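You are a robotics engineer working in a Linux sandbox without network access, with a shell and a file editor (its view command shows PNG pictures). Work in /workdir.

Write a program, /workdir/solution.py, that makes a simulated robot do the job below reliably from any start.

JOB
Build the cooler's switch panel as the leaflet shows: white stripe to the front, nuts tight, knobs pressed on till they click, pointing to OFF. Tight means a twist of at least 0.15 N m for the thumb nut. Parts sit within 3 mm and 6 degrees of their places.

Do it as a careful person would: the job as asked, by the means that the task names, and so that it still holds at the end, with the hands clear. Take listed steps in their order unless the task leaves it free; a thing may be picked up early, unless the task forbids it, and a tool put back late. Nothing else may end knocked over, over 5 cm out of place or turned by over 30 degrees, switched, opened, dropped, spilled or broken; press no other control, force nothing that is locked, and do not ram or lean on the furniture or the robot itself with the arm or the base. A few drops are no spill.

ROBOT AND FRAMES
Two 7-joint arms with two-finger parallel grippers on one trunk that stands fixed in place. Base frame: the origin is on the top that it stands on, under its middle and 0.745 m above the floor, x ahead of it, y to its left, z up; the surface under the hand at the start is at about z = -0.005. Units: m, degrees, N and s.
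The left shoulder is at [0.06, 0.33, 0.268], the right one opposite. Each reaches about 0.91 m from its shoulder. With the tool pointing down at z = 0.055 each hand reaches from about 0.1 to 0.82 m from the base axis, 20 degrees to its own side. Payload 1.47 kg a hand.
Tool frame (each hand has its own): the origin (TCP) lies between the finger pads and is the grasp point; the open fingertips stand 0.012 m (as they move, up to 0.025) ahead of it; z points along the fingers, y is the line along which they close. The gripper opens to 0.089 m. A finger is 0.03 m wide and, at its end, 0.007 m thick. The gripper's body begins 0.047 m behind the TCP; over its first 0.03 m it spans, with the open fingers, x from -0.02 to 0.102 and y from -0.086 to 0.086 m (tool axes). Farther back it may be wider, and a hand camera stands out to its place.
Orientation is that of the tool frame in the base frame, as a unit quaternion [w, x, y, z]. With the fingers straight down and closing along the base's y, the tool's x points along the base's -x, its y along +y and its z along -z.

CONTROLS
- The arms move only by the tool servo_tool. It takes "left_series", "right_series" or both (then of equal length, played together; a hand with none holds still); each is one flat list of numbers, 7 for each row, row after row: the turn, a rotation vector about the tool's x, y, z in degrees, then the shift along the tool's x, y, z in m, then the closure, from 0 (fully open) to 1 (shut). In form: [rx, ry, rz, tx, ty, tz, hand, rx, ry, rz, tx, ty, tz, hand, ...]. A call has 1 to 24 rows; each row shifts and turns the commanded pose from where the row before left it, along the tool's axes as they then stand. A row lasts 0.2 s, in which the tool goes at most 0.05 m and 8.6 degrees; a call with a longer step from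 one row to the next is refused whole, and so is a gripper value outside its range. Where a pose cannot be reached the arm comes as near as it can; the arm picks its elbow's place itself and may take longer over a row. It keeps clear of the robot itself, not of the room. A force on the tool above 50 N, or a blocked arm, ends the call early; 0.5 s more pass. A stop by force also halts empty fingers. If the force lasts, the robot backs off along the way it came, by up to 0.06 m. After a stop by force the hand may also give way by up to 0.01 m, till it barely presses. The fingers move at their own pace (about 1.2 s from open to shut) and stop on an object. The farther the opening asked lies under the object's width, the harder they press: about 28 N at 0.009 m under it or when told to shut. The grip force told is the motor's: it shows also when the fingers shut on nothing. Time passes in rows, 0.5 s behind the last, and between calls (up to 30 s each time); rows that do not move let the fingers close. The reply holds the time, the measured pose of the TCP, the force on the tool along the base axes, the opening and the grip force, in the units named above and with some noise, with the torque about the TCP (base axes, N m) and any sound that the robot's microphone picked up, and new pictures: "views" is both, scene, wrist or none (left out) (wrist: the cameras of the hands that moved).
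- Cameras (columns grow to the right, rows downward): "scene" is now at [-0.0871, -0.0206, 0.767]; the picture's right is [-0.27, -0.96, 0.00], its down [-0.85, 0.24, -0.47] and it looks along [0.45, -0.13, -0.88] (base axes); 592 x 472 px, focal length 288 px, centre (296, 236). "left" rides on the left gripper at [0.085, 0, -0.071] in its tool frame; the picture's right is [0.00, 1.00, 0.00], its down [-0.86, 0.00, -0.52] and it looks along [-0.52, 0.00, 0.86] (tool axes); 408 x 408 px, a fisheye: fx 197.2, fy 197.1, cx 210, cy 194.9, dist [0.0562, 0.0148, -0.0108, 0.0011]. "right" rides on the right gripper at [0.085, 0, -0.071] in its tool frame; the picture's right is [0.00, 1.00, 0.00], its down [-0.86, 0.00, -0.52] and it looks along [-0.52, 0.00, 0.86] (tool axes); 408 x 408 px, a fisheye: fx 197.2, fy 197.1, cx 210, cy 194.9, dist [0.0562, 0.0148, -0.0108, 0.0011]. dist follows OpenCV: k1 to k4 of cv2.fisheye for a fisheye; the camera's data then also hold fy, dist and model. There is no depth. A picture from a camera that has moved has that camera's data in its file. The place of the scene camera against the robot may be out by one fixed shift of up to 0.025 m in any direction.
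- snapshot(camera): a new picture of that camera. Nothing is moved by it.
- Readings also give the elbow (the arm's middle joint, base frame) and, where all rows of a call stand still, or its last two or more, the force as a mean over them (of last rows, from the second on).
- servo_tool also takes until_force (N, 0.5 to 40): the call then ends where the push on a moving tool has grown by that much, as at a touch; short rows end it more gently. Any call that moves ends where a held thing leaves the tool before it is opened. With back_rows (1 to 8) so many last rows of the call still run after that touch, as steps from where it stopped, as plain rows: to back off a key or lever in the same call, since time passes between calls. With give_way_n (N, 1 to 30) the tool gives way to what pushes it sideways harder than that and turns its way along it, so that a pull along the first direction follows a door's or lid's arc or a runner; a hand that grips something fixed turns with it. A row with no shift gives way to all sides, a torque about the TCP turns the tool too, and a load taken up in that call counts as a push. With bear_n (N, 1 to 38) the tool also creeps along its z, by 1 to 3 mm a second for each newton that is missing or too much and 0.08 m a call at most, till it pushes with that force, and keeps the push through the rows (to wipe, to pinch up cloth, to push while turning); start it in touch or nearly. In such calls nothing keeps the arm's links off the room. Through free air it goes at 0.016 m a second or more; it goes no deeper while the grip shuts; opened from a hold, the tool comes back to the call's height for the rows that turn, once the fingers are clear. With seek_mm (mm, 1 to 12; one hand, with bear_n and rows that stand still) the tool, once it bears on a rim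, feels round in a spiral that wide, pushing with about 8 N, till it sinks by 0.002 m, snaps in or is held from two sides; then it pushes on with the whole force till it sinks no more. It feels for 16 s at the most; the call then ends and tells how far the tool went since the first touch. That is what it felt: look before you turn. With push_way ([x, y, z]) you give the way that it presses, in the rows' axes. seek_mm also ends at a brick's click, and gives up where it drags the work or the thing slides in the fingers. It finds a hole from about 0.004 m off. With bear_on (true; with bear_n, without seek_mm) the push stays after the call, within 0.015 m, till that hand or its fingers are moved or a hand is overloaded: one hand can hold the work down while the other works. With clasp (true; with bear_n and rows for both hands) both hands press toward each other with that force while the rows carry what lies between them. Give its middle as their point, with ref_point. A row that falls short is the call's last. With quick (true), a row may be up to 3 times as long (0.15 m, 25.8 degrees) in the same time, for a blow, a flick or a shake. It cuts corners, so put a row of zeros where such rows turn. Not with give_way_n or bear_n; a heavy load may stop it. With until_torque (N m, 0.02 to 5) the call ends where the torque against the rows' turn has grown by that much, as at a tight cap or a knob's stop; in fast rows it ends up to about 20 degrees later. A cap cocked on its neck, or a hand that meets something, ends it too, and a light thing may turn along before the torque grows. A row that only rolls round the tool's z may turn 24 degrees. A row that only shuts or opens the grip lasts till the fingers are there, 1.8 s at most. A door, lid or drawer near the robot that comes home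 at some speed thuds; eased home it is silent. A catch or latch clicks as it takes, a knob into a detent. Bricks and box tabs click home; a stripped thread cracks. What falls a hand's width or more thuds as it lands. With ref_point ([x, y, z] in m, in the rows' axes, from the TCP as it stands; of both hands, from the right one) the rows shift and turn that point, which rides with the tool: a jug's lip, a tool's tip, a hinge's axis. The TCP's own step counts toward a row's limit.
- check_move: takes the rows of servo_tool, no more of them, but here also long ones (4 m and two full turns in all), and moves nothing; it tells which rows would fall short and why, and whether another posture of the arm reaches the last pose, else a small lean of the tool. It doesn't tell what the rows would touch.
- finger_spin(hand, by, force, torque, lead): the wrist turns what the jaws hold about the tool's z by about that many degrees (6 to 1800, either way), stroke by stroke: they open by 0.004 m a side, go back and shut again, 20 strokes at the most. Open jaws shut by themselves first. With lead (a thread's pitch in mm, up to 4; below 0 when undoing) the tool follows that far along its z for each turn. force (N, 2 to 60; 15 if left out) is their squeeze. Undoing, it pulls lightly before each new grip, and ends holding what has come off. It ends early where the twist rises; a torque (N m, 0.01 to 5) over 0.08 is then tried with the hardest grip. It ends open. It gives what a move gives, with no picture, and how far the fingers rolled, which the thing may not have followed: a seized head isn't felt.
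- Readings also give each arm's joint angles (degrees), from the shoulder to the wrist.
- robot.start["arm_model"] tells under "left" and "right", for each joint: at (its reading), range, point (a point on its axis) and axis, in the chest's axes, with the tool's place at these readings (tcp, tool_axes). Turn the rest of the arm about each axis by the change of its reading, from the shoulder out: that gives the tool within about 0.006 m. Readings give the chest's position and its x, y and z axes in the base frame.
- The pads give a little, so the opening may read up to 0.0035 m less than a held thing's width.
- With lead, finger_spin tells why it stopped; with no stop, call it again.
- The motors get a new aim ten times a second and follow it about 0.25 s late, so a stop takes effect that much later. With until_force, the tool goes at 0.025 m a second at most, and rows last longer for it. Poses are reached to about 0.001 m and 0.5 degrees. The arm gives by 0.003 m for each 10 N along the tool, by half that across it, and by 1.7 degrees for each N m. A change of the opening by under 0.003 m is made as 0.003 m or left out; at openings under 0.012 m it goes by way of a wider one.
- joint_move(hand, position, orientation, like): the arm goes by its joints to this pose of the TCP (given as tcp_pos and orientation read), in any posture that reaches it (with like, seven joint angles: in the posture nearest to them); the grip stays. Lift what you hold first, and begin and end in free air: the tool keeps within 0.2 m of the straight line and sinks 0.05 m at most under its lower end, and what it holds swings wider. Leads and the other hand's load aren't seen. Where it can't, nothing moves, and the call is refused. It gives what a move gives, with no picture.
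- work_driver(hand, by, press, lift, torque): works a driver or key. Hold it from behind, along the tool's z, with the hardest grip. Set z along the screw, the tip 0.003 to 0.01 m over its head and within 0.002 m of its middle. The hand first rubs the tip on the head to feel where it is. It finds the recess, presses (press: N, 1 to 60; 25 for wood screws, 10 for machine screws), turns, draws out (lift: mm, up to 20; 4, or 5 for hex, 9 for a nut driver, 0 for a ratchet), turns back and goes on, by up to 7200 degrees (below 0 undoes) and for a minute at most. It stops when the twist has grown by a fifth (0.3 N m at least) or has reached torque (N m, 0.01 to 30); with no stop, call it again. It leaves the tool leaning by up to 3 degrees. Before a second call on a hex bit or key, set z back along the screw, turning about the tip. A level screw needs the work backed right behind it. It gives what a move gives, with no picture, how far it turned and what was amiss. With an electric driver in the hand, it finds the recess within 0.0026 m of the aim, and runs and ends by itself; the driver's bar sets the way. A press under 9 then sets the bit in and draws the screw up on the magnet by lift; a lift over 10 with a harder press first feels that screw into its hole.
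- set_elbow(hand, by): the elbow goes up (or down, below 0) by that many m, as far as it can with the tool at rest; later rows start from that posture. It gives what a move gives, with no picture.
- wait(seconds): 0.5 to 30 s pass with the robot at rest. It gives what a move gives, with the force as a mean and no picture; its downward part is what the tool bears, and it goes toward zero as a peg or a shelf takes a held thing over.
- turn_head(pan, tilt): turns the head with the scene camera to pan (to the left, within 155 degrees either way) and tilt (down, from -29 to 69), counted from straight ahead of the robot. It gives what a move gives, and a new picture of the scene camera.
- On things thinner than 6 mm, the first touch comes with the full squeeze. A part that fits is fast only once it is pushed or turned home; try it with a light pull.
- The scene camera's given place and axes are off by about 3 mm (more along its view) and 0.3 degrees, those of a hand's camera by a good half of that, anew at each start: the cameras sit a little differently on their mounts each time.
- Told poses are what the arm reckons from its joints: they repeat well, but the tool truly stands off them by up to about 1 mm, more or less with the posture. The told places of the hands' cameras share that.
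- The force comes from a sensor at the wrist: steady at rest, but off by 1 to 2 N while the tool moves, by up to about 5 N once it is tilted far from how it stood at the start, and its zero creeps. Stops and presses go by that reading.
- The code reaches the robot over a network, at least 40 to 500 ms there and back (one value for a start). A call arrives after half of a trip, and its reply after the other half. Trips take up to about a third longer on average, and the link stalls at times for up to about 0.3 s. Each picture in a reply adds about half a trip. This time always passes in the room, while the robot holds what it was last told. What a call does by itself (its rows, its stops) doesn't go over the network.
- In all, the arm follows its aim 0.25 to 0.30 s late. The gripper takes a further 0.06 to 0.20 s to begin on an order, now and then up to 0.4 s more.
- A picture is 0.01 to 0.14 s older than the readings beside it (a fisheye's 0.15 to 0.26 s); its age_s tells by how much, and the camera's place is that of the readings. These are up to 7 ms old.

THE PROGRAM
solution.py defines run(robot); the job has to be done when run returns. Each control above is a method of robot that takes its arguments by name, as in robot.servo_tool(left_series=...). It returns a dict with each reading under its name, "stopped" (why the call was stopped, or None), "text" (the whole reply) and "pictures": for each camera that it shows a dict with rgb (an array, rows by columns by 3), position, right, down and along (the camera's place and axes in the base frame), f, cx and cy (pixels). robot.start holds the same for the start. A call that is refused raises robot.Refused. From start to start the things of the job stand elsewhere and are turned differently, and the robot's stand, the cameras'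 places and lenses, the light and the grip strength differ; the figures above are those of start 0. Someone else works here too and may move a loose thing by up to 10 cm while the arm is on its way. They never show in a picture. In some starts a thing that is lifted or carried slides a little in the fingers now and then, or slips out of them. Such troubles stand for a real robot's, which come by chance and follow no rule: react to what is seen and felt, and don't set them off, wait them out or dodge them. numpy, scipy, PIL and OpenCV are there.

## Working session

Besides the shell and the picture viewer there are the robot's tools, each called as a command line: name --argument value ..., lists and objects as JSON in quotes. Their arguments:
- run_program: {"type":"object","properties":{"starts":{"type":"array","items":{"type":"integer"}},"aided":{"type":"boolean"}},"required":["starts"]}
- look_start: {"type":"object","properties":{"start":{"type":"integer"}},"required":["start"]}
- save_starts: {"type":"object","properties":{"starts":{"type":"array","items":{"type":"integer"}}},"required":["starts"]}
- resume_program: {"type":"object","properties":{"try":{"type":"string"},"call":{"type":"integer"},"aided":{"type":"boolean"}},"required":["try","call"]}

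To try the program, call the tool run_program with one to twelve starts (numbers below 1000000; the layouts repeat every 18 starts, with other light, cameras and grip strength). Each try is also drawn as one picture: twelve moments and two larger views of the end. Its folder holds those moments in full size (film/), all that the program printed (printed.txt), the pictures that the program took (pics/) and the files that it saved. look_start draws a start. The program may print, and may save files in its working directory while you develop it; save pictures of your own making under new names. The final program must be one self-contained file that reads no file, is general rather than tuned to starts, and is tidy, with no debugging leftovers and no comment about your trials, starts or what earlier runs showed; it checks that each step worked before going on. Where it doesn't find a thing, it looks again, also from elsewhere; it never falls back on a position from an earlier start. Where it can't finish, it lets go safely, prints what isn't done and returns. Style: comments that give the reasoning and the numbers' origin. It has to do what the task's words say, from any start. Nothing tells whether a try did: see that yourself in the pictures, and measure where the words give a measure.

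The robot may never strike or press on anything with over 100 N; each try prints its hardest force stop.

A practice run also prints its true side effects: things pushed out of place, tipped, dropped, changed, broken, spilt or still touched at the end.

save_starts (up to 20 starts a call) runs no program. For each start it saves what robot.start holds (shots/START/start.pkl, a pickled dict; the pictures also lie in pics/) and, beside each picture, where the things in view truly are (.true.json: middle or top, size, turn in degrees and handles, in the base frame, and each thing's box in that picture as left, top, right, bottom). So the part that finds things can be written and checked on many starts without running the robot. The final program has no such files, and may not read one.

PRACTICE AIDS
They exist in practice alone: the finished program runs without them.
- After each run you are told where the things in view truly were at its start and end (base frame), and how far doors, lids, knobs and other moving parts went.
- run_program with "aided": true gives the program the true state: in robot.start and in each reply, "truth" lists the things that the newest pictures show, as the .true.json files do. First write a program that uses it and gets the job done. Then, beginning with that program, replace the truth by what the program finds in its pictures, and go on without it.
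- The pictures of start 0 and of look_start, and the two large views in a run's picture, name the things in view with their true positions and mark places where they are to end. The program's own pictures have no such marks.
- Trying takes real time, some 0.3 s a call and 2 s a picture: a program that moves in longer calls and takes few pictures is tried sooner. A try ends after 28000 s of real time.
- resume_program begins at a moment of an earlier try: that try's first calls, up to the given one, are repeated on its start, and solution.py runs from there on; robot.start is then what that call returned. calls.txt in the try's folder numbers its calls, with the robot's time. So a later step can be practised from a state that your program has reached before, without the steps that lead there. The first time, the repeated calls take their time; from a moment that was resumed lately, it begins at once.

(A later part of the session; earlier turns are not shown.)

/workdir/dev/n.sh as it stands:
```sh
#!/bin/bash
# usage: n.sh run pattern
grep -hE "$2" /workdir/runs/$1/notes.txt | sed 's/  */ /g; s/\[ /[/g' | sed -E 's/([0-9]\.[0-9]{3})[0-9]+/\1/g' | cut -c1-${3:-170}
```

run_program --starts '[19,20,21,22,24,25,26,27,28,31,34,35]' --aided true

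```text
start 19: the program ran to its end; ended at 713 s after 416 calls; force stops 0; side effects: panel pump is still touched; picture: runs/013_start19/film.png
truly, at the start (base frame, m): blue switch middle [0.124, 0.648, 0.02], turned -55.0 degrees; black switch middle [0.229, 0.69, 0.02], turned 91.0 degrees; yellow switch middle [0.069, 0.541, 0.02], turned 40.0 degrees; capacitor middle [0.084, 0.443, 0.01], turned 104.0 degrees; pilot lamp middle [0.268, 0.626, 0.015], turned 152.0 degrees; fuse holder middle [0.231, 0.738, 0.016], turned 112.0 degrees; face plate middle [0.324, 0.423, 0.013], turned -89.0 degrees; thumb nut middle [0.318, 0.111, 0.007], turned 14.0 degrees; thumb nut middle [0.34, 0.027, 0.007], turned 21.0 degrees; pointer knob middle [0.338, 0.2, 0.009], turned -64.0 degrees; pointer knob middle [0.241, 0.114, 0.009], turned -104.0 degrees; pointer knob middle [0.18, -0.024, 0.009], turned -67.0 degrees; panel leaflet middle [0.495, 0.221, 0.133], turned -88.0 degrees; panel chassis middle [0.224, 0.33, 0.03], turned -86.0 degrees
truly, at the end (base frame, m): blue switch middle [0.481, 0.043, 0.361], turned -149.0 degrees; black switch middle [0.227, 0.332, 0.031], turned -86.0 degrees; yellow switch middle [0.232, 0.259, 0.031], turned -86.0 degrees; capacitor middle [0.084, 0.443, 0.01], turned 104.0 degrees; pilot lamp middle [0.268, 0.626, 0.015], turned 152.0 degrees; face plate middle [0.324, 0.423, 0.013], turned -89.0 degrees; thumb nut middle [0.318, 0.111, 0.007], turned 14.0 degrees; thumb nut middle [0.34, 0.027, 0.007], turned 21.0 degrees; pointer knob middle [0.338, 0.2, 0.009], turned -64.0 degrees; pointer knob middle [0.241, 0.114, 0.009], turned -104.0 degrees; pointer knob middle [0.18, -0.024, 0.009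], turned -67.0 degrees; panel leaflet middle [0.495, 0.221, 0.133], turned -88.0 degrees
black switch: the left arm refuses the move
blue switch: the left arm refuses the move
blue switch: the left arm refuses the move
blue switch: the left arm refuses the move
blue switch: the left arm refuses the move
blue switch: the left arm refuses the move
blue switch: the left arm refuses the move
blue switch: the left arm has no clear way
blue switch: the left arm refuses the move
blue switch: the left arm refuses the move
Traceback (most recent call last):
  File "solution.py", line 1796, in run
    try: _run(_Spy(robot))
         ~~~~^^^^^^^^^^^^^
  File "solution.py", line 1759, in run
    fill(room, seat)
    ~~~~^^^^^^^^^^^^
  File "solution.py", line 1738, in fill
    raise Trouble(f'the {seat.name} could not be fitted')
<run_path>.Trouble: the blue switch could not be fitted

start 20: the program ran to its end; ended at 456 s after 291 calls; force stops 0; side effects: none; picture: runs/013_start20/film.png
truly, at the start (base frame, m): blue switch middle [0.317, -0.024, 0.019], turned -24.0 degrees; black switch middle [0.102, -0.02, 0.019], turned 111.0 degrees; yellow switch middle [0.251, -0.09, 0.019], turned 142.0 degrees; capacitor middle [0.217, 0.027, 0.01], turned -56.0 degrees; pilot lamp middle [0.477, -0.074, 0.015], turned 146.0 degrees; fuse holder middle [0.062, 0.082, 0.015], turned 163.0 degrees; face plate middle [0.455, -0.193, 0.012], turned -51.0 degrees; thumb nut middle [0.617, -0.29, 0.006], turned -55.0 degrees; thumb nut middle [0.691, -0.327, 0.006], turned 13.0 degrees; pointer knob middle [0.565, -0.388, 0.008], turned 4.0 degrees; pointer knob middle [0.455, -0.547, 0.008], turned -97.0 degrees; pointer knob middle [0.536, -0.587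, 0.008], turned -27.0 degrees; panel leaflet middle [0.575, 0.007, 0.132], turned -48.0 degrees; panel chassis middle [0.37, -0.259, 0.03], turned -47.0 degrees
truly, at the end (base frame, m): blue switch middle [0.323, -0.204, 0.03], turned -48.0 degrees; black switch middle [0.371, -0.257, 0.03], turned -47.0 degrees; yellow switch middle [0.42, -0.31, 0.03], turned -47.0 degrees; capacitor middle [0.217, 0.027, 0.01], turned -56.0 degrees; pilot lamp middle [0.344, -0.233, 0.026], turned -141.0 degrees; fuse holder middle [0.393, -0.286, 0.026], turned 26.0 degrees; face plate middle [0.455, -0.193, 0.012], turned -51.0 degrees; pointer knob middle [0.455, -0.547, 0.008], turned -97.0 degrees; panel chassis middle [0.369, -0.26, 0.03], turned -47.0 degrees; panel leaflet middle [0.575, 0.007, 0.132], turned -48.0 degrees
yellow switch: the fingers shut to 0 mm, which is not the width of the yellow switch
Traceback (most recent call last):
  File "solution.py", line 1796, in run
    try: _run(_Spy(robot))
         ~~~~^^^^^^^^^^^^^
  File "solution.py", line 1759, in run
    fill(room, seat)
    ~~~~^^^^^^^^^^^^
  File "solution.py", line 1738, in fill
    raise Trouble(f'the {seat.name} could not be fitted')
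<run_path>.Trouble: the capacitor could not be fitted

start 21: the program ran to its end; ended at 1227 s after 669 calls; force stops 0; side effects: none; picture: runs/013_start21/film.png
truly, at the start (base frame, m): blue switch middle [0.194, -0.023, 0.02], turned 48.0 degrees; black switch middle [0.076, -0.133, 0.02], turned -100.0 degrees; yellow switch middle [0.207, -0.107, 0.02], turned -114.0 degrees; capacitor middle [0.214, 0.064, 0.01], turned 65.0 degrees; pilot lamp middle [0.062, 0.117, 0.015], turned 142.0 degrees; fuse holder middle [0.108, -0.183, 0.016], turned 173.0 degrees; face plate middle [0.383, -0.138, 0.013], turned -54.0 degrees; thumb nut middle [0.52, -0.285, 0.007], turned 50.0 degrees; thumb nut middle [0.636, -0.382, 0.007], turned 13.0 degrees; pointer knob middle [0.576, -0.359, 0.009], turned -48.0 degrees; pointer knob middle [0.429, -0.54, 0.009], turned -61.0 degrees; pointer knob middle [0.603, -0.487, 0.009], turned -61.0 degrees; panel leaflet middle [0.55, -0.024, 0.133], turned -39.0 degrees; panel chassis middle [0.355, -0.258, 0.03], turned -49.0 degrees
truly, at the end (base frame, m): blue switch middle [0.312, -0.202, 0.031], turned -49.0 degrees; black switch middle [0.359, -0.256, 0.031], turned -49.0 degrees; yellow switch middle [0.406, -0.31, 0.031], turned -49.0 degrees; pilot lamp middle [0.333, -0.231, 0.026], turned 3.0 degrees; fuse holder middle [0.38, -0.285, 0.027], turned -176.0 degrees; face plate middle [0.357, -0.259, 0.024], turned -49.0 degrees; thumb nut middle [0.266, -0.155, 0.044], turned 81.0 degrees; thumb nut middle [0.446, -0.362, 0.044], turned 14.0 degrees; pointer knob middle [0.356, -0.258, 0.049], turned -50.0 degrees; pointer knob middle [0.309, -0.204, 0.049], turned -50.0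 degrees; pointer knob middle [0.403, -0.313, 0.049], turned -50.0 degrees; panel chassis middle [0.356, -0.258, 0.03], turned -49.0 degrees; panel leaflet middle [0.55, -0.024, 0.133], turned -39.0 degrees
yellow switch: the fingers shut to 0 mm, which is not the width of the yellow switch
done

start 22: the program ran to its end; ended at 963 s after 644 calls; force stops 0; side effects: none; picture: runs/013_start22/film.png
truly, at the start (base frame, m): blue switch middle [0.375, 0.337, 0.012], turned 176.0 degrees; black switch middle [0.381, 0.432, 0.012], turned 179.0 degrees; yellow switch middle [0.332, 0.25, 0.012], turned -176.0 degrees; capacitor middle [0.405, 0.283, 0.002], turned 161.0 degrees; pilot lamp middle [0.417, 0.187, 0.007], turned -109.0 degrees; fuse holder middle [0.513, 0.341, 0.008], turned 112.0 degrees; face plate middle [0.389, 0.01, 0.005], turned -75.0 degrees; thumb nut middle [0.388, -0.2, -0.001], turned -19.0 degrees; thumb nut middle [0.442, -0.202, -0.001], turned 37.0 degrees; pointer knob middle [0.209, -0.172, 0.001], turned -49.0 degrees; pointer knob middle [0.257, -0.271, 0.001], turned -110.0 degrees; pointer knob middle [0.263, -0.364, 0.001], turned -108.0 degrees; panel leaflet middle [0.615, 0.018, 0.125], turned -90.0 degrees; panel chassis middle [0.276, 0.023, 0.022], turned -89.0 degrees
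truly, at the end (base frame, m): yellow switch middle [0.282, -0.049, 0.023], turned -89.0 degrees; pilot lamp middle [0.275, 0.06, 0.018], turned -76.0 degrees; fuse holder middle [0.278, -0.012, 0.019], turned 54.0 degrees; face plate middle [0.277, 0.024, 0.016], turned -89.0 degrees; thumb nut middle [0.28, -0.113, 0.036], turned -59.0 degrees; thumb nut middle [0.273, 0.161, 0.036], turned 59.0 degrees; pointer knob middle [0.276, 0.024, 0.041], turned -88.0 degrees; pointer knob middle [0.275, 0.096, 0.041], turned -88.0 degrees; pointer knob middle [0.278, -0.049, 0.041], turned -86.0 degrees; panel chassis middle [0.277, 0.024, 0.022], turned -89.0 degrees; panel leaflet middle [0.615, 0.018, 0.125], turned -90.0 degrees
blue switch: the fingers shut to 0 mm, which is not the width of the blue switch
pointer knob: the right arm has no clear way
pointer knob: the right arm refuses the move
pointer knob: the right arm has no clear way
pointer knob: the right arm refuses the move
pointer knob: the right arm refuses the move
done

start 24: the program ran to its end; ended at 464 s after 257 calls; force stops 0; side effects: none; picture: runs/013_start24/film.png
truly, at the start (base frame, m): blue switch middle [0.224, 0.191, 0.013], turned -86.0 degrees; black switch middle [0.355, 0.261, 0.013], turned -76.0 degrees; yellow switch middle [0.138, 0.161, 0.013], turned -99.0 degrees; capacitor middle [0.323, 0.046, 0.004], turned 68.0 degrees; pilot lamp middle [0.174, 0.096, 0.009], turned 120.0 degrees; fuse holder middle [0.21, 0.295, 0.009], turned -9.0 degrees; face plate middle [0.414, -0.22, 0.006], turned 88.0 degrees; thumb nut middle [0.331, -0.333, 0.0], turned 43.0 degrees; thumb nut middle [0.341, -0.425, 0.0], turned 7.0 degrees; pointer knob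 middle [0.133, -0.235, 0.002], turned -55.0 degrees; pointer knob middle [0.276, -0.391, 0.002], turned -147.0 degrees; pointer knob middle [0.256, -0.457, 0.002], turned -107.0 degrees; panel leaflet middle [0.576, -0.115, 0.126], turned -94.0 degrees; panel chassis middle [0.243, -0.093, 0.024], turned -94.0 degrees
truly, at the end (base frame, m): blue switch middle [0.251, -0.021, 0.024], turned -94.0 degrees; black switch middle [0.246, -0.093, 0.024], turned -94.0 degrees; yellow switch middle [0.242, -0.164, 0.024], turned -94.0 degrees; capacitor middle [0.323, 0.046, 0.004], turned 68.0 degrees; pilot lamp middle [0.245, -0.056, 0.02], turned 116.0 degrees; fuse holder middle [0.241, -0.128, 0.02], turned 17.0 degrees; face plate middle [0.414, -0.22, 0.006], turned 88.0 degrees; thumb nut middle [0.331, -0.333, 0.0], turned 43.0 degrees; thumb nut middle [0.341, -0.425, 0.0], turned 7.0 degrees; pointer knob middle [0.133, -0.235, 0.002], turned -55.0 degrees; pointer knob middle [0.276, -0.391, 0.002], turned -147.0 degrees; pointer knob middle [0.256, -0.457, 0.002], turned -107.0 degrees
capacitor: the capacitor is not to be found
Traceback (most recent call last):
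  File "solution.py", line 1796, in run
    try: _run(_Spy(robot))
         ~~~~^^^^^^^^^^^^^
  File "solution.py", line 1759, in run
    fill(room, seat)
    ~~~~^^^^^^^^^^^^
  File "solution.py", line 1731, in fill
    if try_seat(room, seat):
       ~~~~~~~~^^^^^^^^^^^^
  File "solution.py", line 1683, in try_seat
    search(room, [part], part.last_seen, 0.14)
    ~~~~~~^^^^^^^^^^^^^^^^^^^^^^^^^^^^^^^^^^^^
  File "solution.py", line 1481, in search
    raise Trouble(f'the {next(p for p in wanted if p.pose is None).name} is not to be found')
<run_path>.Trouble: the capacitor is not to be found

start 25: the program ran to its end; ended at 230 s after 125 calls; force stops 0; side effects: panel fan is still touched; picture: runs/013_start25/film.png
truly, at the start (base frame, m): blue switch middle [0.022, -0.089, 0.011], turned -43.0 degrees; yellow switch middle [0.086, -0.118, 0.011], turned -10.0 degrees; capacitor middle [0.319, -0.29, 0.001], turned -122.0 degrees; pilot lamp middle [0.047, 0.226, 0.006], turned 18.0 degrees; fuse holder middle [0.043, -0.159, 0.007], turned -118.0 degrees; face plate middle [0.368, -0.086, 0.004], turned -27.0 degrees; thumb nut middle [0.5, -0.24, -0.002], turned 50.0 degrees; thumb nut middle [0.586, -0.334, -0.002], turned 70.0 degrees; pointer knob middle [0.402, -0.337, 0.0], turned 19.0 degrees; pointer knob middle [0.51, -0.378, 0.0], turned 177.0 degrees; pointer knob middle [0.656, -0.353, 0.0], turned -13.0 degrees; panel leaflet middle [0.542, 0.015, 0.123], turned -40.0 degrees; panel chassis middle [0.281, -0.163, 0.021], turned -44.0 degrees
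truly, at the end (base frame, m): blue switch middle [0.022, -0.089, 0.011], turned -43.0 degrees; black switch middle [-0.105, 0.026, 0.011], turned 176.0 degrees; yellow switch middle [0.335, -0.21, 0.022], turned -44.0 degrees; capacitor middle [0.319, -0.29, 0.001], turned -122.0 degrees; pilot lamp middle [0.047, 0.226, 0.006], turned 18.0 degrees; fuse holder middle [0.043, -0.159, 0.007], turned -118.0 degrees; face plate middle [0.368, -0.086, 0.004], turned -27.0 degrees; thumb nut middle [0.5, -0.24, -0.002], turned 50.0 degrees; thumb nut middle [0.586, -0.334, -0.002], turned 70.0 degrees; pointer knob middle [0.402, -0.337, 0.0], turned 19.0 degrees; pointer knob middle [0.51, -0.378, 0.0], turned 177.0 degrees; pointer knob middle [0.656, -0.353, 0.0], turned -13.0 degrees
black switch: the arms are in each other's way
black switch: the left arm has no clear way
black switch: the fingers shut to 34 mm, which is not the width of the black switch
black switch: the arms are in each other's way
black switch: the left arm has no clear way
black switch: the left arm has no clear way
black switch: the fingers shut to 34 mm, which is not the width of the black switch
Traceback (most recent call last):
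  File "solution.py", line 1796, in run
    try: _run(_Spy(robot))
         ~~~~^^^^^^^^^^^^^
  File "solution.py", line 1759, in run
    fill(room, seat)
    ~~~~^^^^^^^^^^^^
  File "solution.py", line 1738, in fill
    raise Trouble(f'the {seat.name} could not be fitted')
<run_path>.Trouble: the black switch could not be fitted

start 26: the program ran to its end; ended at 436 s after 251 calls; force stops 0; side effects: none; picture: runs/013_start26/film.png
truly, at the start (base frame, m): blue switch middle [0.252, 0.025, 0.015], turned 47.0 degrees; black switch middle [0.055, 0.075, 0.015], turned 173.0 degrees; yellow switch middle [0.296, -0.095, 0.015], turned -14.0 degrees; capacitor middle [0.235, 0.084, 0.006], turned 11.0 degrees; pilot lamp middle [0.371, -0.2, 0.011], turned 112.0 degrees; face plate middle [0.278, -0.316, 0.008], turned -75.0 degrees; thumb nut middle [0.394, -0.445, 0.002], turned -28.0 degrees; thumb nut middle [0.288, -0.527, 0.002], turned -7.0 degrees; pointer knob middle [0.11, -0.539, 0.004], turned -79.0 degrees; pointer knob middle [0.214, -0.582, 0.004], turned 140.0 degrees; pointer knob middle [0.326, -0.623, 0.004], turned -111.0 degrees; panel leaflet middle [0.511, -0.235, 0.128], turned -83.0 degrees; panel chassis middle [0.179, -0.282, 0.026], turned -83.0 degrees
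truly, at the end (base frame, m): blue switch middle [0.252, 0.025, 0.015], turned 47.0 degrees; black switch middle [0.055, 0.075, 0.015], turned 173.0 degrees; yellow switch middle [0.322, 0.029, 0.012], turned -158.0 degrees; capacitor middle [0.235, 0.084, 0.006], turned 11.0 degrees; pilot lamp middle [0.371, -0.2, 0.011], turned 112.0 degrees; face plate middle [0.278, -0.316, 0.008], turned -75.0 degrees; thumb nut middle [0.394, -0.445, 0.002], turned -28.0 degrees; thumb nut middle [0.288, -0.527, 0.002], turned -7.0 degrees; pointer knob middle [0.11, -0.539, 0.004], turned -79.0 degrees; pointer knob middle [0.214, -0.582, 0.004], turned 140.0 degrees; pointer knob middle [0.326, -0.623, 0.004], turned -111.0 degrees; panel leaflet middle [0.511, -0.235, 0.128], turned -83.0 degrees; panel chassis middle [0.179, -0.282, 0.026], turned -83.0 degrees
yellow switch: the left arm refuses the move
yellow switch: the left arm refuses the move
yellow switch: the left arm refuses the move
yellow switch: the right arm refuses the move
yellow switch: the right arm refuses the move
yellow switch: the left arm refuses the move
yellow switch: the yellow switch slipped out of the fingers
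yellow switch: the fingers shut to 32 mm, which is not the width of the yellow switch
Traceback (most recent call last):
  File "solution.py", line 1796, in run
    try: _run(_Spy(robot))
         ~~~~^^^^^^^^^^^^^
  File "solution.py", line 1759, in run
    fill(room, seat)
    ~~~~^^^^^^^^^^^^
  File "solution.py", line 1738, in fill
    raise Trouble(f'the {seat.name} could not be fitted')
<run_path>.Trouble: the yellow switch could not be fitted

start 27: the program ran to its end; ended at 165 s after 74 calls; force stops 0; side effects: none; picture: runs/013_start27/film.png
truly, at the start (base frame, m): blue switch middle [0.346, 0.386, 0.01], turned -97.0 degrees; black switch middle [0.412, 0.44, 0.01], turned -93.0 degrees; yellow switch middle [0.214, 0.271, 0.01], turned -70.0 degrees; capacitor middle [0.24, 0.593, 0.001], turned -136.0 degrees; pilot lamp middle [0.447, 0.129, 0.006], turned 112.0 degrees; fuse holder middle [0.455, 0.185, 0.006], turned -177.0 degrees; face plate middle [0.386, 0.118, 0.003], turned -96.0 degrees; thumb nut middle [0.439, -0.061, -0.003], turned -13.0 degrees; thumb nut middle [0.331, -0.194, -0.003], turned -41.0 degrees; pointer knob middle [0.164, -0.025, -0.001], turned -81.0 degrees; pointer knob middle [0.088, -0.167, -0.001], turned -163.0 degrees; pointer knob middle [0.11, -0.25, -0.001], turned -103.0 degrees; panel leaflet middle [0.586, 0.046, 0.123], turned -96.0 degrees; panel chassis middle [0.254, 0.079, 0.021], turned -96.0 degrees
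truly, at the end (base frame, m): blue switch middle [0.346, 0.386, 0.01], turned -97.0 degrees; black switch middle [0.412, 0.44, 0.01], turned -93.0 degrees; yellow switch middle [0.214, 0.271, 0.01], turned -70.0 degrees; capacitor middle [0.24, 0.593, 0.001], turned -136.0 degrees; pilot lamp middle [0.447, 0.129, 0.006], turned 112.0 degrees; fuse holder middle [0.455, 0.185, 0.006], turned -177.0 degrees; face plate middle [0.386, 0.118, 0.003], turned -96.0 degrees; thumb nut middle [0.439, -0.061, -0.003], turned -13.0 degrees; thumb nut middle [0.331, -0.194, -0.003], turned -41.0 degrees; pointer knob middle [0.164, -0.025, -0.001], turned -81.0 degrees; pointer knob middle [0.088, -0.167, -0.001], turned -163.0 degrees; pointer knob middle [0.11, -0.25, -0.001], turned -103.0 degrees
Traceback (most recent call last):
  File "solution.py", line 1796, in run
    try: _run(_Spy(robot))
         ~~~~^^^^^^^^^^^^^
  File "solution.py", line 1757, in run
    survey(robot, room)
    ~~~~~~^^^^^^^^^^^^^
  File "solution.py", line 1751, in survey
    search(room, missing, room.chassis.middle, 0.4)
    ~~~~~~^^^^^^^^^^^^^^^^^^^^^^^^^^^^^^^^^^^^^^^^^
  File "solution.py", line 1481, in search
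    raise Trouble(f'the {next(p for p in wanted if p.pose is None).name} is not to be found')
<run_path>.Trouble: the pointer knob is not to be found

start 28: the program ran to its end; ended at 12 s after 6 calls; force stops 0; side effects: none; picture: runs/013_start28/film.png
truly, at the start (base frame, m): blue switch middle [0.411, 0.52, 0.016], turned -122.0 degrees; black switch middle [0.667, 0.468, 0.016], turned 90.0 degrees; yellow switch middle [0.448, 0.461, 0.016], turned 12.0 degrees; capacitor middle [0.497, 0.328, 0.007], turned -92.0 degrees; pilot lamp middle [0.727, 0.302, 0.012], turned 130.0 degrees; face plate middle [0.421, 0.12, 0.009], turned 54.0 degrees; thumb nut middle [0.253, 0.071, 0.003], turned -77.0 degrees; thumb nut middle [0.235, -0.05, 0.003], turned -43.0 degrees; pointer knob middle [0.137, 0.184, 0.005], turned -100.0 degrees; pointer knob middle [0.065, 0.116, 0.005], turned -164.0 degrees; pointer knob middle [0.151, 0.047, 0.005], turned -148.0 degrees; panel leaflet middle [0.583, 0.035, 0.129], turned -133.0 degrees; panel chassis middle [0.344, 0.258, 0.027], turned -133.0 degrees
truly, at the end (base frame, m): blue switch middle [0.411, 0.52, 0.016], turned -122.0 degrees; black switch middle [0.667, 0.468, 0.016], turned 90.0 degrees; yellow switch middle [0.448, 0.461, 0.016], turned 12.0 degrees; capacitor middle [0.497, 0.328, 0.007], turned -92.0 degrees; face plate middle [0.421, 0.12, 0.009], turned 54.0 degrees; thumb nut middle [0.253, 0.071, 0.003], turned -77.0 degrees; thumb nut middle [0.235, -0.05, 0.003], turned -43.0 degrees; pointer knob middle [0.137, 0.184, 0.005], turned -100.0 degrees; pointer knob middle [0.065, 0.116, 0.005], turned -164.0 degrees; pointer knob middle [0.151, 0.047,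 0.005], turned -148.0 degrees
Traceback (most recent call last):
  File "solution.py", line 1796, in run
    try: _run(_Spy(robot))
         ~~~~^^^^^^^^^^^^^
  File "solution.py", line 1757, in run
    survey(robot, room)
    ~~~~~~^^^^^^^^^^^^^
  File "solution.py", line 1746, in survey
    sweep(room, bench_spots(room, room.chassis.middle, 0.5), views, 10)
    ~~~~~^^^^^^^^^^^^^^^^^^^^^^^^^^^^^^^^^^^^^^^^^^^^^^^^^^^^^^^^^^^^^^
  File "solution.py", line 1194, in sweep
    arm.travel(joints)
    ~~~~~~~~~~^^^^^^^^
  File "solution.py", line 1134, in travel
    self.other.withdraw(np.linspace(self.joints, goal, 6))
    ~~~~~~~~~~~~~~~~~~~^^^^^^^^^^^^^^^^^^^^^^^^^^^^^^^^^^^
  File "solution.py", line 1144, in withdraw
    return self.follow(choice)
           ~~~~~~~~~~~^^^^^^^^
  File "solution.py", line 1127, in follow
    raise Trouble(reply['stopped'])
<run_path>.Trouble: stopped (right hand): the arm was blocked (forearm on something outside); the commanded pose is now the measured one

start 31: the program ran to its end; ended at 870 s after 456 calls; force stops 0; side effects: none; picture: runs/013_start31/film.png
truly, at the start (base frame, m): blue switch middle [0.164, 0.297, 0.013], turned -164.0 degrees; black switch middle [0.313, 0.464, 0.013], turned 145.0 degrees; yellow switch middle [0.144, 0.115, 0.013], turned -96.0 degrees; capacitor middle [0.295, 0.172, 0.003], turned -91.0 degrees; pilot lamp middle [0.385, -0.063, 0.008], turned 102.0 degrees; fuse holder middle [0.405, 0.235, 0.009], turned 96.0 degrees; face plate middle [0.33, -0.041, 0.006], turned -90.0 degrees; thumb nut middle [0.38, -0.258, 0.0], turned 10.0 degrees; thumb nut middle [0.364, -0.367, 0.0], turned 19.0 degrees; pointer knob middle [0.172, -0.179, 0.002], turned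 -38.0 degrees; pointer knob middle [0.276, -0.283, 0.002], turned -161.0 degrees; pointer knob middle [0.232, -0.403, 0.002], turned -42.0 degrees; panel leaflet middle [0.549, -0.074, 0.125], turned -88.0 degrees; panel chassis middle [0.251, -0.015, 0.023], turned -91.0 degrees
truly, at the end (base frame, m): blue switch middle [0.255, 0.056, 0.024], turned -91.0 degrees; black switch middle [0.255, -0.016, 0.024], turned -92.0 degrees; yellow switch middle [0.253, -0.089, 0.024], turned -91.0 degrees; capacitor middle [0.295, 0.172, 0.003], turned -91.0 degrees; pilot lamp middle [0.25, 0.02, 0.019], turned -168.0 degrees; fuse holder middle [0.249, -0.053, 0.02], turned 6.0 degrees; face plate middle [0.33, -0.041, 0.006], turned -90.0 degrees; thumb nut middle [0.38, -0.258, 0.0], turned 10.0 degrees; thumb nut middle [0.364, -0.367, 0.0], turned 19.0 degrees; pointer knob middle [0.172, -0.179, 0.002], turned -38.0 degrees; pointer knob middle [0.276, -0.283, 0.002], turned -161.0 degrees; pointer knob middle [0.232, -0.403, 0.002], turned -42.0 degrees; panel chassis middle [0.25, -0.016, 0.023], turned -91.0 degrees; panel leaflet middle [0.549, -0.074, 0.125], turned -88.0 degrees
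Traceback (most recent call last):
  File "solution.py", line 1796, in run
    try: _run(_Spy(robot))
         ~~~~^^^^^^^^^^^^^
  File "solution.py", line 1759, in run
    fill(room, seat)
    ~~~~^^^^^^^^^^^^
  File "solution.py", line 1738, in fill
    raise Trouble(f'the {seat.name} could not be fitted')
<run_path>.Trouble: the capacitor could not be fitted

start 34: the program ran to its end; ended at 1091 s after 745 calls; force stops 0; side effects: none; picture: runs/013_start34/film.png
truly, at the start (base frame, m): blue switch middle [0.083, -0.105, 0.011], turned -55.0 degrees; black switch middle [0.119, 0.185, 0.011], turned -54.0 degrees; yellow switch middle [0.251, 0.042, 0.011], turned -61.0 degrees; capacitor middle [0.328, 0.064, 0.002], turned -62.0 degrees; pilot lamp middle [0.185, -0.181, 0.007], turned 150.0 degrees; fuse holder middle [-0.059, -0.081, 0.007], turned -4.0 degrees; face plate middle [0.457, -0.099, 0.004], turned 133.0 degrees; thumb nut middle [0.543, -0.302, -0.002], turned 59.0 degrees; thumb nut middle [0.669, -0.306, -0.002], turned 82.0 degrees; pointer knob middle [0.438, -0.424, 0.0], turned 15.0 degrees; pointer knob middle [0.577, -0.386, 0.0], turned -58.0 degrees; pointer knob middle [0.649, -0.435, 0.0], turned -3.0 degrees; panel leaflet middle [0.554, 0.068, 0.124], turned -42.0 degrees; panel chassis middle [0.33, -0.179, 0.022], turned -42.0 degrees
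truly, at the end (base frame, m): blue switch middle [0.28, -0.127, 0.022], turned -42.0 degrees; black switch middle [0.333, -0.175, 0.022], turned -42.0 degrees; yellow switch middle [0.386, -0.224, 0.022], turned -42.0 degrees; pilot lamp middle [0.304, -0.154, 0.018], turned 171.0 degrees; fuse holder middle [0.357, -0.202, 0.018], turned 74.0 degrees; face plate middle [0.33, -0.178, 0.015], turned -43.0 degrees; thumb nut middle [0.229, -0.086, 0.035], turned 98.0 degrees; thumb nut middle [0.432, -0.27, 0.035], turned 57.0 degrees; pointer knob middle [0.33, -0.178, 0.04], turned -42.0 degrees; pointer knob middle [0.277, -0.13, 0.04], turned -41.0 degrees; pointer knob middle [0.383, -0.227, 0.04], turned -41.0 degrees; panel chassis middle [0.33, -0.178, 0.022], turned -42.0 degrees; panel leaflet middle [0.554, 0.068, 0.124], turned -42.0 degrees
face plate: the face plate does not go in
face plate: the face plate does not go in
face plate: the face plate does not go in
done

start 35: the program ran to its end; ended at 796 s after 400 calls; force stops 0; side effects: none; picture: runs/013_start35/film.png
truly, at the start (base frame, m): blue switch middle [0.364, 0.236, 0.011], turned -55.0 degrees; black switch middle [0.264, 0.339, 0.011], turned 69.0 degrees; yellow switch middle [0.254, 0.208, 0.011], turned 148.0 degrees; capacitor middle [0.471, 0.096, 0.002], turned -48.0 degrees; pilot lamp middle [0.445, 0.149, 0.007], turned 180.0 degrees; fuse holder middle [0.313, 0.262, 0.007], turned -51.0 degrees; face plate middle [0.372, -0.002, 0.004], turned -93.0 degrees; thumb nut middle [0.457, -0.168, -0.002], turned -38.0 degrees; thumb nut middle [0.459, -0.248, -0.002], turned 111.0 degrees; pointer knob middle [0.218, -0.196, 0.0], turned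 -29.0 degrees; pointer knob middle [0.241, -0.29, 0.0], turned -111.0 degrees; pointer knob middle [0.395, -0.294, 0.0], turned 123.0 degrees; panel leaflet middle [0.611, 0.033, 0.124], turned -94.0 degrees; panel chassis middle [0.292, 0.013, 0.022], turned -95.0 degrees
truly, at the end (base frame, m): blue switch middle [0.301, 0.085, 0.022], turned -95.0 degrees; black switch middle [0.295, 0.013, 0.022], turned -95.0 degrees; yellow switch middle [0.29, -0.059, 0.022], turned -95.0 degrees; capacitor middle [0.471, 0.096, 0.002], turned -48.0 degrees; pilot lamp middle [0.294, 0.049, 0.018], turned 116.0 degrees; fuse holder middle [0.288, -0.023, 0.018], turned -116.0 degrees; face plate middle [0.372, -0.002, 0.004], turned -93.0 degrees; thumb nut middle [0.457, -0.168, -0.002], turned -38.0 degrees; thumb nut middle [0.459, -0.248, -0.002], turned 111.0 degrees; pointer knob middle [0.218, -0.196, 0.0], turned -29.0 degrees; pointer knob middle [0.241, -0.29, 0.0], turned -111.0 degrees; pointer knob middle [0.395, -0.294, 0.0], turned 123.0 degrees; panel leaflet middle [0.611, 0.033, 0.124], turned -94.0 degrees; panel chassis middle [0.291, 0.013, 0.022], turned -95.0 degrees
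fuse holder: the fingers shut to 0 mm, which is not the width of the fuse holder
Traceback (most recent call last):
  File "solution.py", line 1796, in run
    try: _run(_Spy(robot))
         ~~~~^^^^^^^^^^^^^
  File "solution.py", line 1759, in run
    fill(room, seat)
    ~~~~^^^^^^^^^^^^
  File "solution.py", line 1738, in fill
    raise Trouble(f'the {seat.name} could not be fitted')
<run_path>.Trouble: the capacitor could not be fitted
```

```bash
cd /workdir && for r in 19 22 26; do echo == $r; dev/n.sh 013_start$r 'PLAN|refused|SHORT' 200 | head -14; done; grep -h -i -E "refus" runs/013_start{19,22,26}/calls.txt | sed -E 's/[-0-9.]+/#/g' | cut -c1-400 | sort | uniq -c | sort -rn | head -5; cat runs/013_start28/notes.txt | head -5; cut -c1-250 runs/013_start28/calls.txt
```

```text
== 19
[48/118#21] PLAN yellow switch left 351.4 False <[0. 6.4 35.6] y90.0 l165.0> [-100. -28. 1. 161. 9. 60. 26.] [61. 10. -3. 122. 1. 63. 1.]
[113/165#45] PLAN yellow switch right 45.99 True <[0. 0. 35.1] y180.0 l180.0> [60. -6. -2. 143. -0. 43. 24.] [74. 34. 0. 89. -0. 58. -20.]
[169/215#79] PLAN black switch left 297.6 True <[0. 0. 35.1] y-0.0 l180.0> [-75. -4. 10. 141. 1. 43. 26.] [55. -30. -39. 159. 155. -48. 131.]
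[199/238#96] refused left [-68.7 -3.7 4.2 140.9 0.3 42.8 26.1] [23.729 -23.272 -28.030 154.444 116.466 -25.200 104.775 ]
[201/241#97] refused left [-37.8 -10.2 -6.5 145.5 38.6 19.9 52.9] [54.538 -29.796 -38.774 158.959 155.188 -47.867 131. ]
[201/242#97] refused left [-37.8 -10.2 -6.5 145.5 38.6 19.9 52.9] [54.538 -29.796 -38.774 158.959 155.188 -47.867 131. ]
[201/243#97] refused left [-37.8 -10.2 -6.5 145.5 38.6 19.9 52.9] [54.538 -29.796 -38.774 158.959 155.188 -47.867 131. ]
[219/260#107] PLAN black switch right 55.6 True <[0. 0. 34.9] y90.0 l180.0> [59. -6. -1. 144. -0. 43. 24.] [76. 49. -0. 62. 0. 68. 72.]
[261/297#133] PLAN blue switch left 361.3 True <[0. 0. 34.9] y90.0 l180.0> [-76. -19. -4. 156. -2. 43. -43.] [70. -66. -60. 164. 125. -75. -120.]
[293/320#150] refused left [-74.5 -18.7 -4.7 155.5 -2.6 43.3 -42.5] [33.937 -54.197 -45.860 161.750 93.308 -45.311 -100.625 ]
[296/323#151] refused left [-38.5 -30.5 -18.3 157.7 28.9 13.7 -61.4] [70.082 -66.030 -59.580 163.833 125.278 -74.848 -120. ]
[296/324#151] refused left [-38.5 -30.5 -18.3 157.7 28.9 13.7 -61.4] [70.082 -66.030 -59.580 163.833 125.278 -74.848 -120. ]
[296/325#151] refused left [-38.5 -30.5 -18.3 157.7 28.9 13.7 -61.4] [70.082 -66.030 -59.580 163.833 125.278 -74.848 -120. ]
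[315/346#162] PLAN blue switch left 377.8 True <[0. 0. 35.1] y180.0 l180.0> [61. -5. -3. 143. -0. 43. 93.] [69. -63. -59. 163. 126. -73. -32.]
== 22
[35/124#20] PLAN yellow switch right 60.2 True <[0. 0. 35.1] y180.0 l180.0> [66. 41. -1. 78. 1. 61. 60.] [55. -10. -3. 149. -1. 41. -39.]
[99/177#54] PLAN black switch left 78.78 True <[0. 0. 35.1] y180.0 l180.0> [-27. -14. 9. 153. 3. 41. -23.] [46. -7. 9. 146. 2. 41. 145.]
[145/219#88] PLAN blue switch left 108.9 True <[0. 0. 34.9] y90.0 l180.0> [7. -19. -10. 157. -5. 42. -93.] [39. -19. 9. 157. 5. 42. 46.]
[167/234#101] PLAN blue switch left 158.5 True <[0. 0. 35.1] y180.0 l180.0> [22. -21. -25. 157. -13. 42. 4.] [52. -19. -4. 157. -2. 42. 141.]
[192/253#115] PLAN blue switch left 164.6 True <[0. 0. 35.1] y180.0 l180.0> [-32. -19. 22. 157. 11. 42. -27.] [52. -19. -4. 157. -2. 42. 141.]
[233/292#146] PLAN fuse holder left 72.97 True <[0. 0. 40.6] y-30.0 l180.0> [2. 7. -4. 130. 1. 43. -32.] [76. -2. -18. 140. -1. 42. -30.]
[272/334#177] PLAN pilot lamp right 66.55 True <[0. 0. 40.1] y60.0 l180.0> [54. 38. 2. 83. -1. 59. -4.] [64. 5. -3. 132. 0. 43. -31.]
[314/375#210] PLAN capacitor right 60.24 True <[0. 0. 36.5] y-0.0 l180.0> [59. 59. 4. 47. -3. 74. 80.] [70. 16. -5. 117. 2. 47. -28.]
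[354/417#241] PLAN face plate left 21.04 True <[0. 0. 30.4] y-0.0 l180.0> [49. 8. -5. 129. 1. 44. -32.] [45. -7. 10. 146. 2. 41. -35.]
[406/473#276] PLAN thumb nut right 45.87 True <[0. 0. 29.2] y30.0 l180.0> [31. -2. -12. 140. -0. 42. -11.] [69. 19. -2. 111. 1. 50. 4.]
[572/721#371] PLAN thumb nut left 41.8 True <[0. 0. 29.2] y-30.0 l180.0> [58. 36. -0. 86. 0. 58. 28.] [69. 13. -6. 120. 2. 47. 4.]
[733/955#464] PLAN pointer knob left 59.07 True <[0. 0. 27.8] y-15.0 l180.0> [71. 38. 1. 83. -1. 59. -56.] [47. -20. 1. 156. 1. 43. -56.]
[784/1014#506] PLAN pointer knob left 76.87 True <[0. 0. 27.8] y-15.0 l180.0> [70. 18. 3. 114. -1. 48. 3.] [39. -8. 16. 145. 3. 43. -51.]
[840/1082#551] PLAN pointer knob right 245.1 True <[0. 0. 27.8] y165.0 l180.0> [74. 60. -113. 158. -122. -71. 47.] [64. -12. -12. 149. -4. 43. -22.]
== 26
[62/137#28] PLAN yellow switch left 106.4 True <[0. 0. 35.1] y-0.0 l180.0> [59. 12. 2. 122. -1. 46. 48.] [80. 54. -1. 54. 1. 71. -4.]
[114/172#46] refused left [57.4 12.5 4. 121.6 -1.3 46.2 48.9] [80.017 54.474 -1.150 54.041 0.987 71.492 -4. ]
[114/172#46] refused left [57.4 12.5 4. 121.6 -1.3 46.2 48.9] [80.017 54.474 -1.150 54.041 0.987 71.492 -4. ]
[114/173#46] refused left [57.4 12.5 4. 121.6 -1.3 46.2 48.9] [80.017 54.474 -1.150 54.041 0.987 71.492 -4. ]
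[114/173#46] refused left [57.4 12.5 4. 121.6 -1.3 46.2 48.9] [80.017 54.474 -1.150 54.041 0.987 71.492 -4. ]
[134/195#59] PLAN yellow switch left 305.1 True <[0. 0. 35.1] y-0.0 l180.0> [58. 9. 1. 126. -0. 45. 36.] [80. 54. -1. 54. 1. 71. -4.]
[153/210#72] refused left [55.1 9.1 3.8 126.2 -0.8 44.6 36.5] [80.017 54.474 -1.150 54.041 0.987 71.492 -4. ]
[153/210#72] refused left [55.1 9.1 3.8 126.2 -0.8 44.6 36.5] [80.017 54.474 -1.150 54.041 0.987 71.492 -4. ]
[153/211#72] refused left [55.1 9.1 3.8 126.2 -0.8 44.6 36.5] [80.017 54.474 -1.150 54.041 0.987 71.492 -4. ]
[153/211#72] refused left [55.1 9.1 3.8 126.2 -0.8 44.6 36.5] [80.017 54.474 -1.150 54.041 0.987 71.492 -4. ]
[172/229#84] PLAN yellow switch left 364.1 True <[0. 0. 35.1] y180.0 l180.0> [58. 9. 1. 126. -0. 45. -144.] [58. 63. 48. 52. -43. 79. -168.]
[197/249#98] refused left [43.1 11. 0.8 121.1 0. 47.9 -145.7] [58.354 63.132 48.175 51.916 -42.610 79.077 -168. ]
[197/249#98] refused left [43.1 11. 0.8 121.1 0. 47.9 -145.7] [58.354 63.132 48.175 51.916 -42.610 79.077 -168. ]
[197/250#98] refused left [43.1 11. 0.8 121.1 0. 47.9 -145.7] [58.354 63.132 48.175 51.916 -42.610 79.077 -168. ]
[6/9#4] move left [0.158  0.5511 0.5805] [-66. -22.   0.  75.   0. 127. 138.] off 0.3
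[8/10#5] move right [0.192  0.0355 0.262 ] [  70.  -17.    0.  129.    0.   68. -155.] off 1.15
[9/12#6] sweep right 0.1427 0.4439
[12/14#7] move right [ 0.1467 -0.1043  0.5805] [  69.  -22.    0.   75.    0.  127. -155.] off 6.2
[12/14#7] PRINT Traceback (most recent call last):
1 2.8 s servo_tool
2 3.7 s servo_tool
3 6.0 s joint_move
4 8.1 s joint_move
5 9.0 s servo_tool
6 12.0 s joint_move
```

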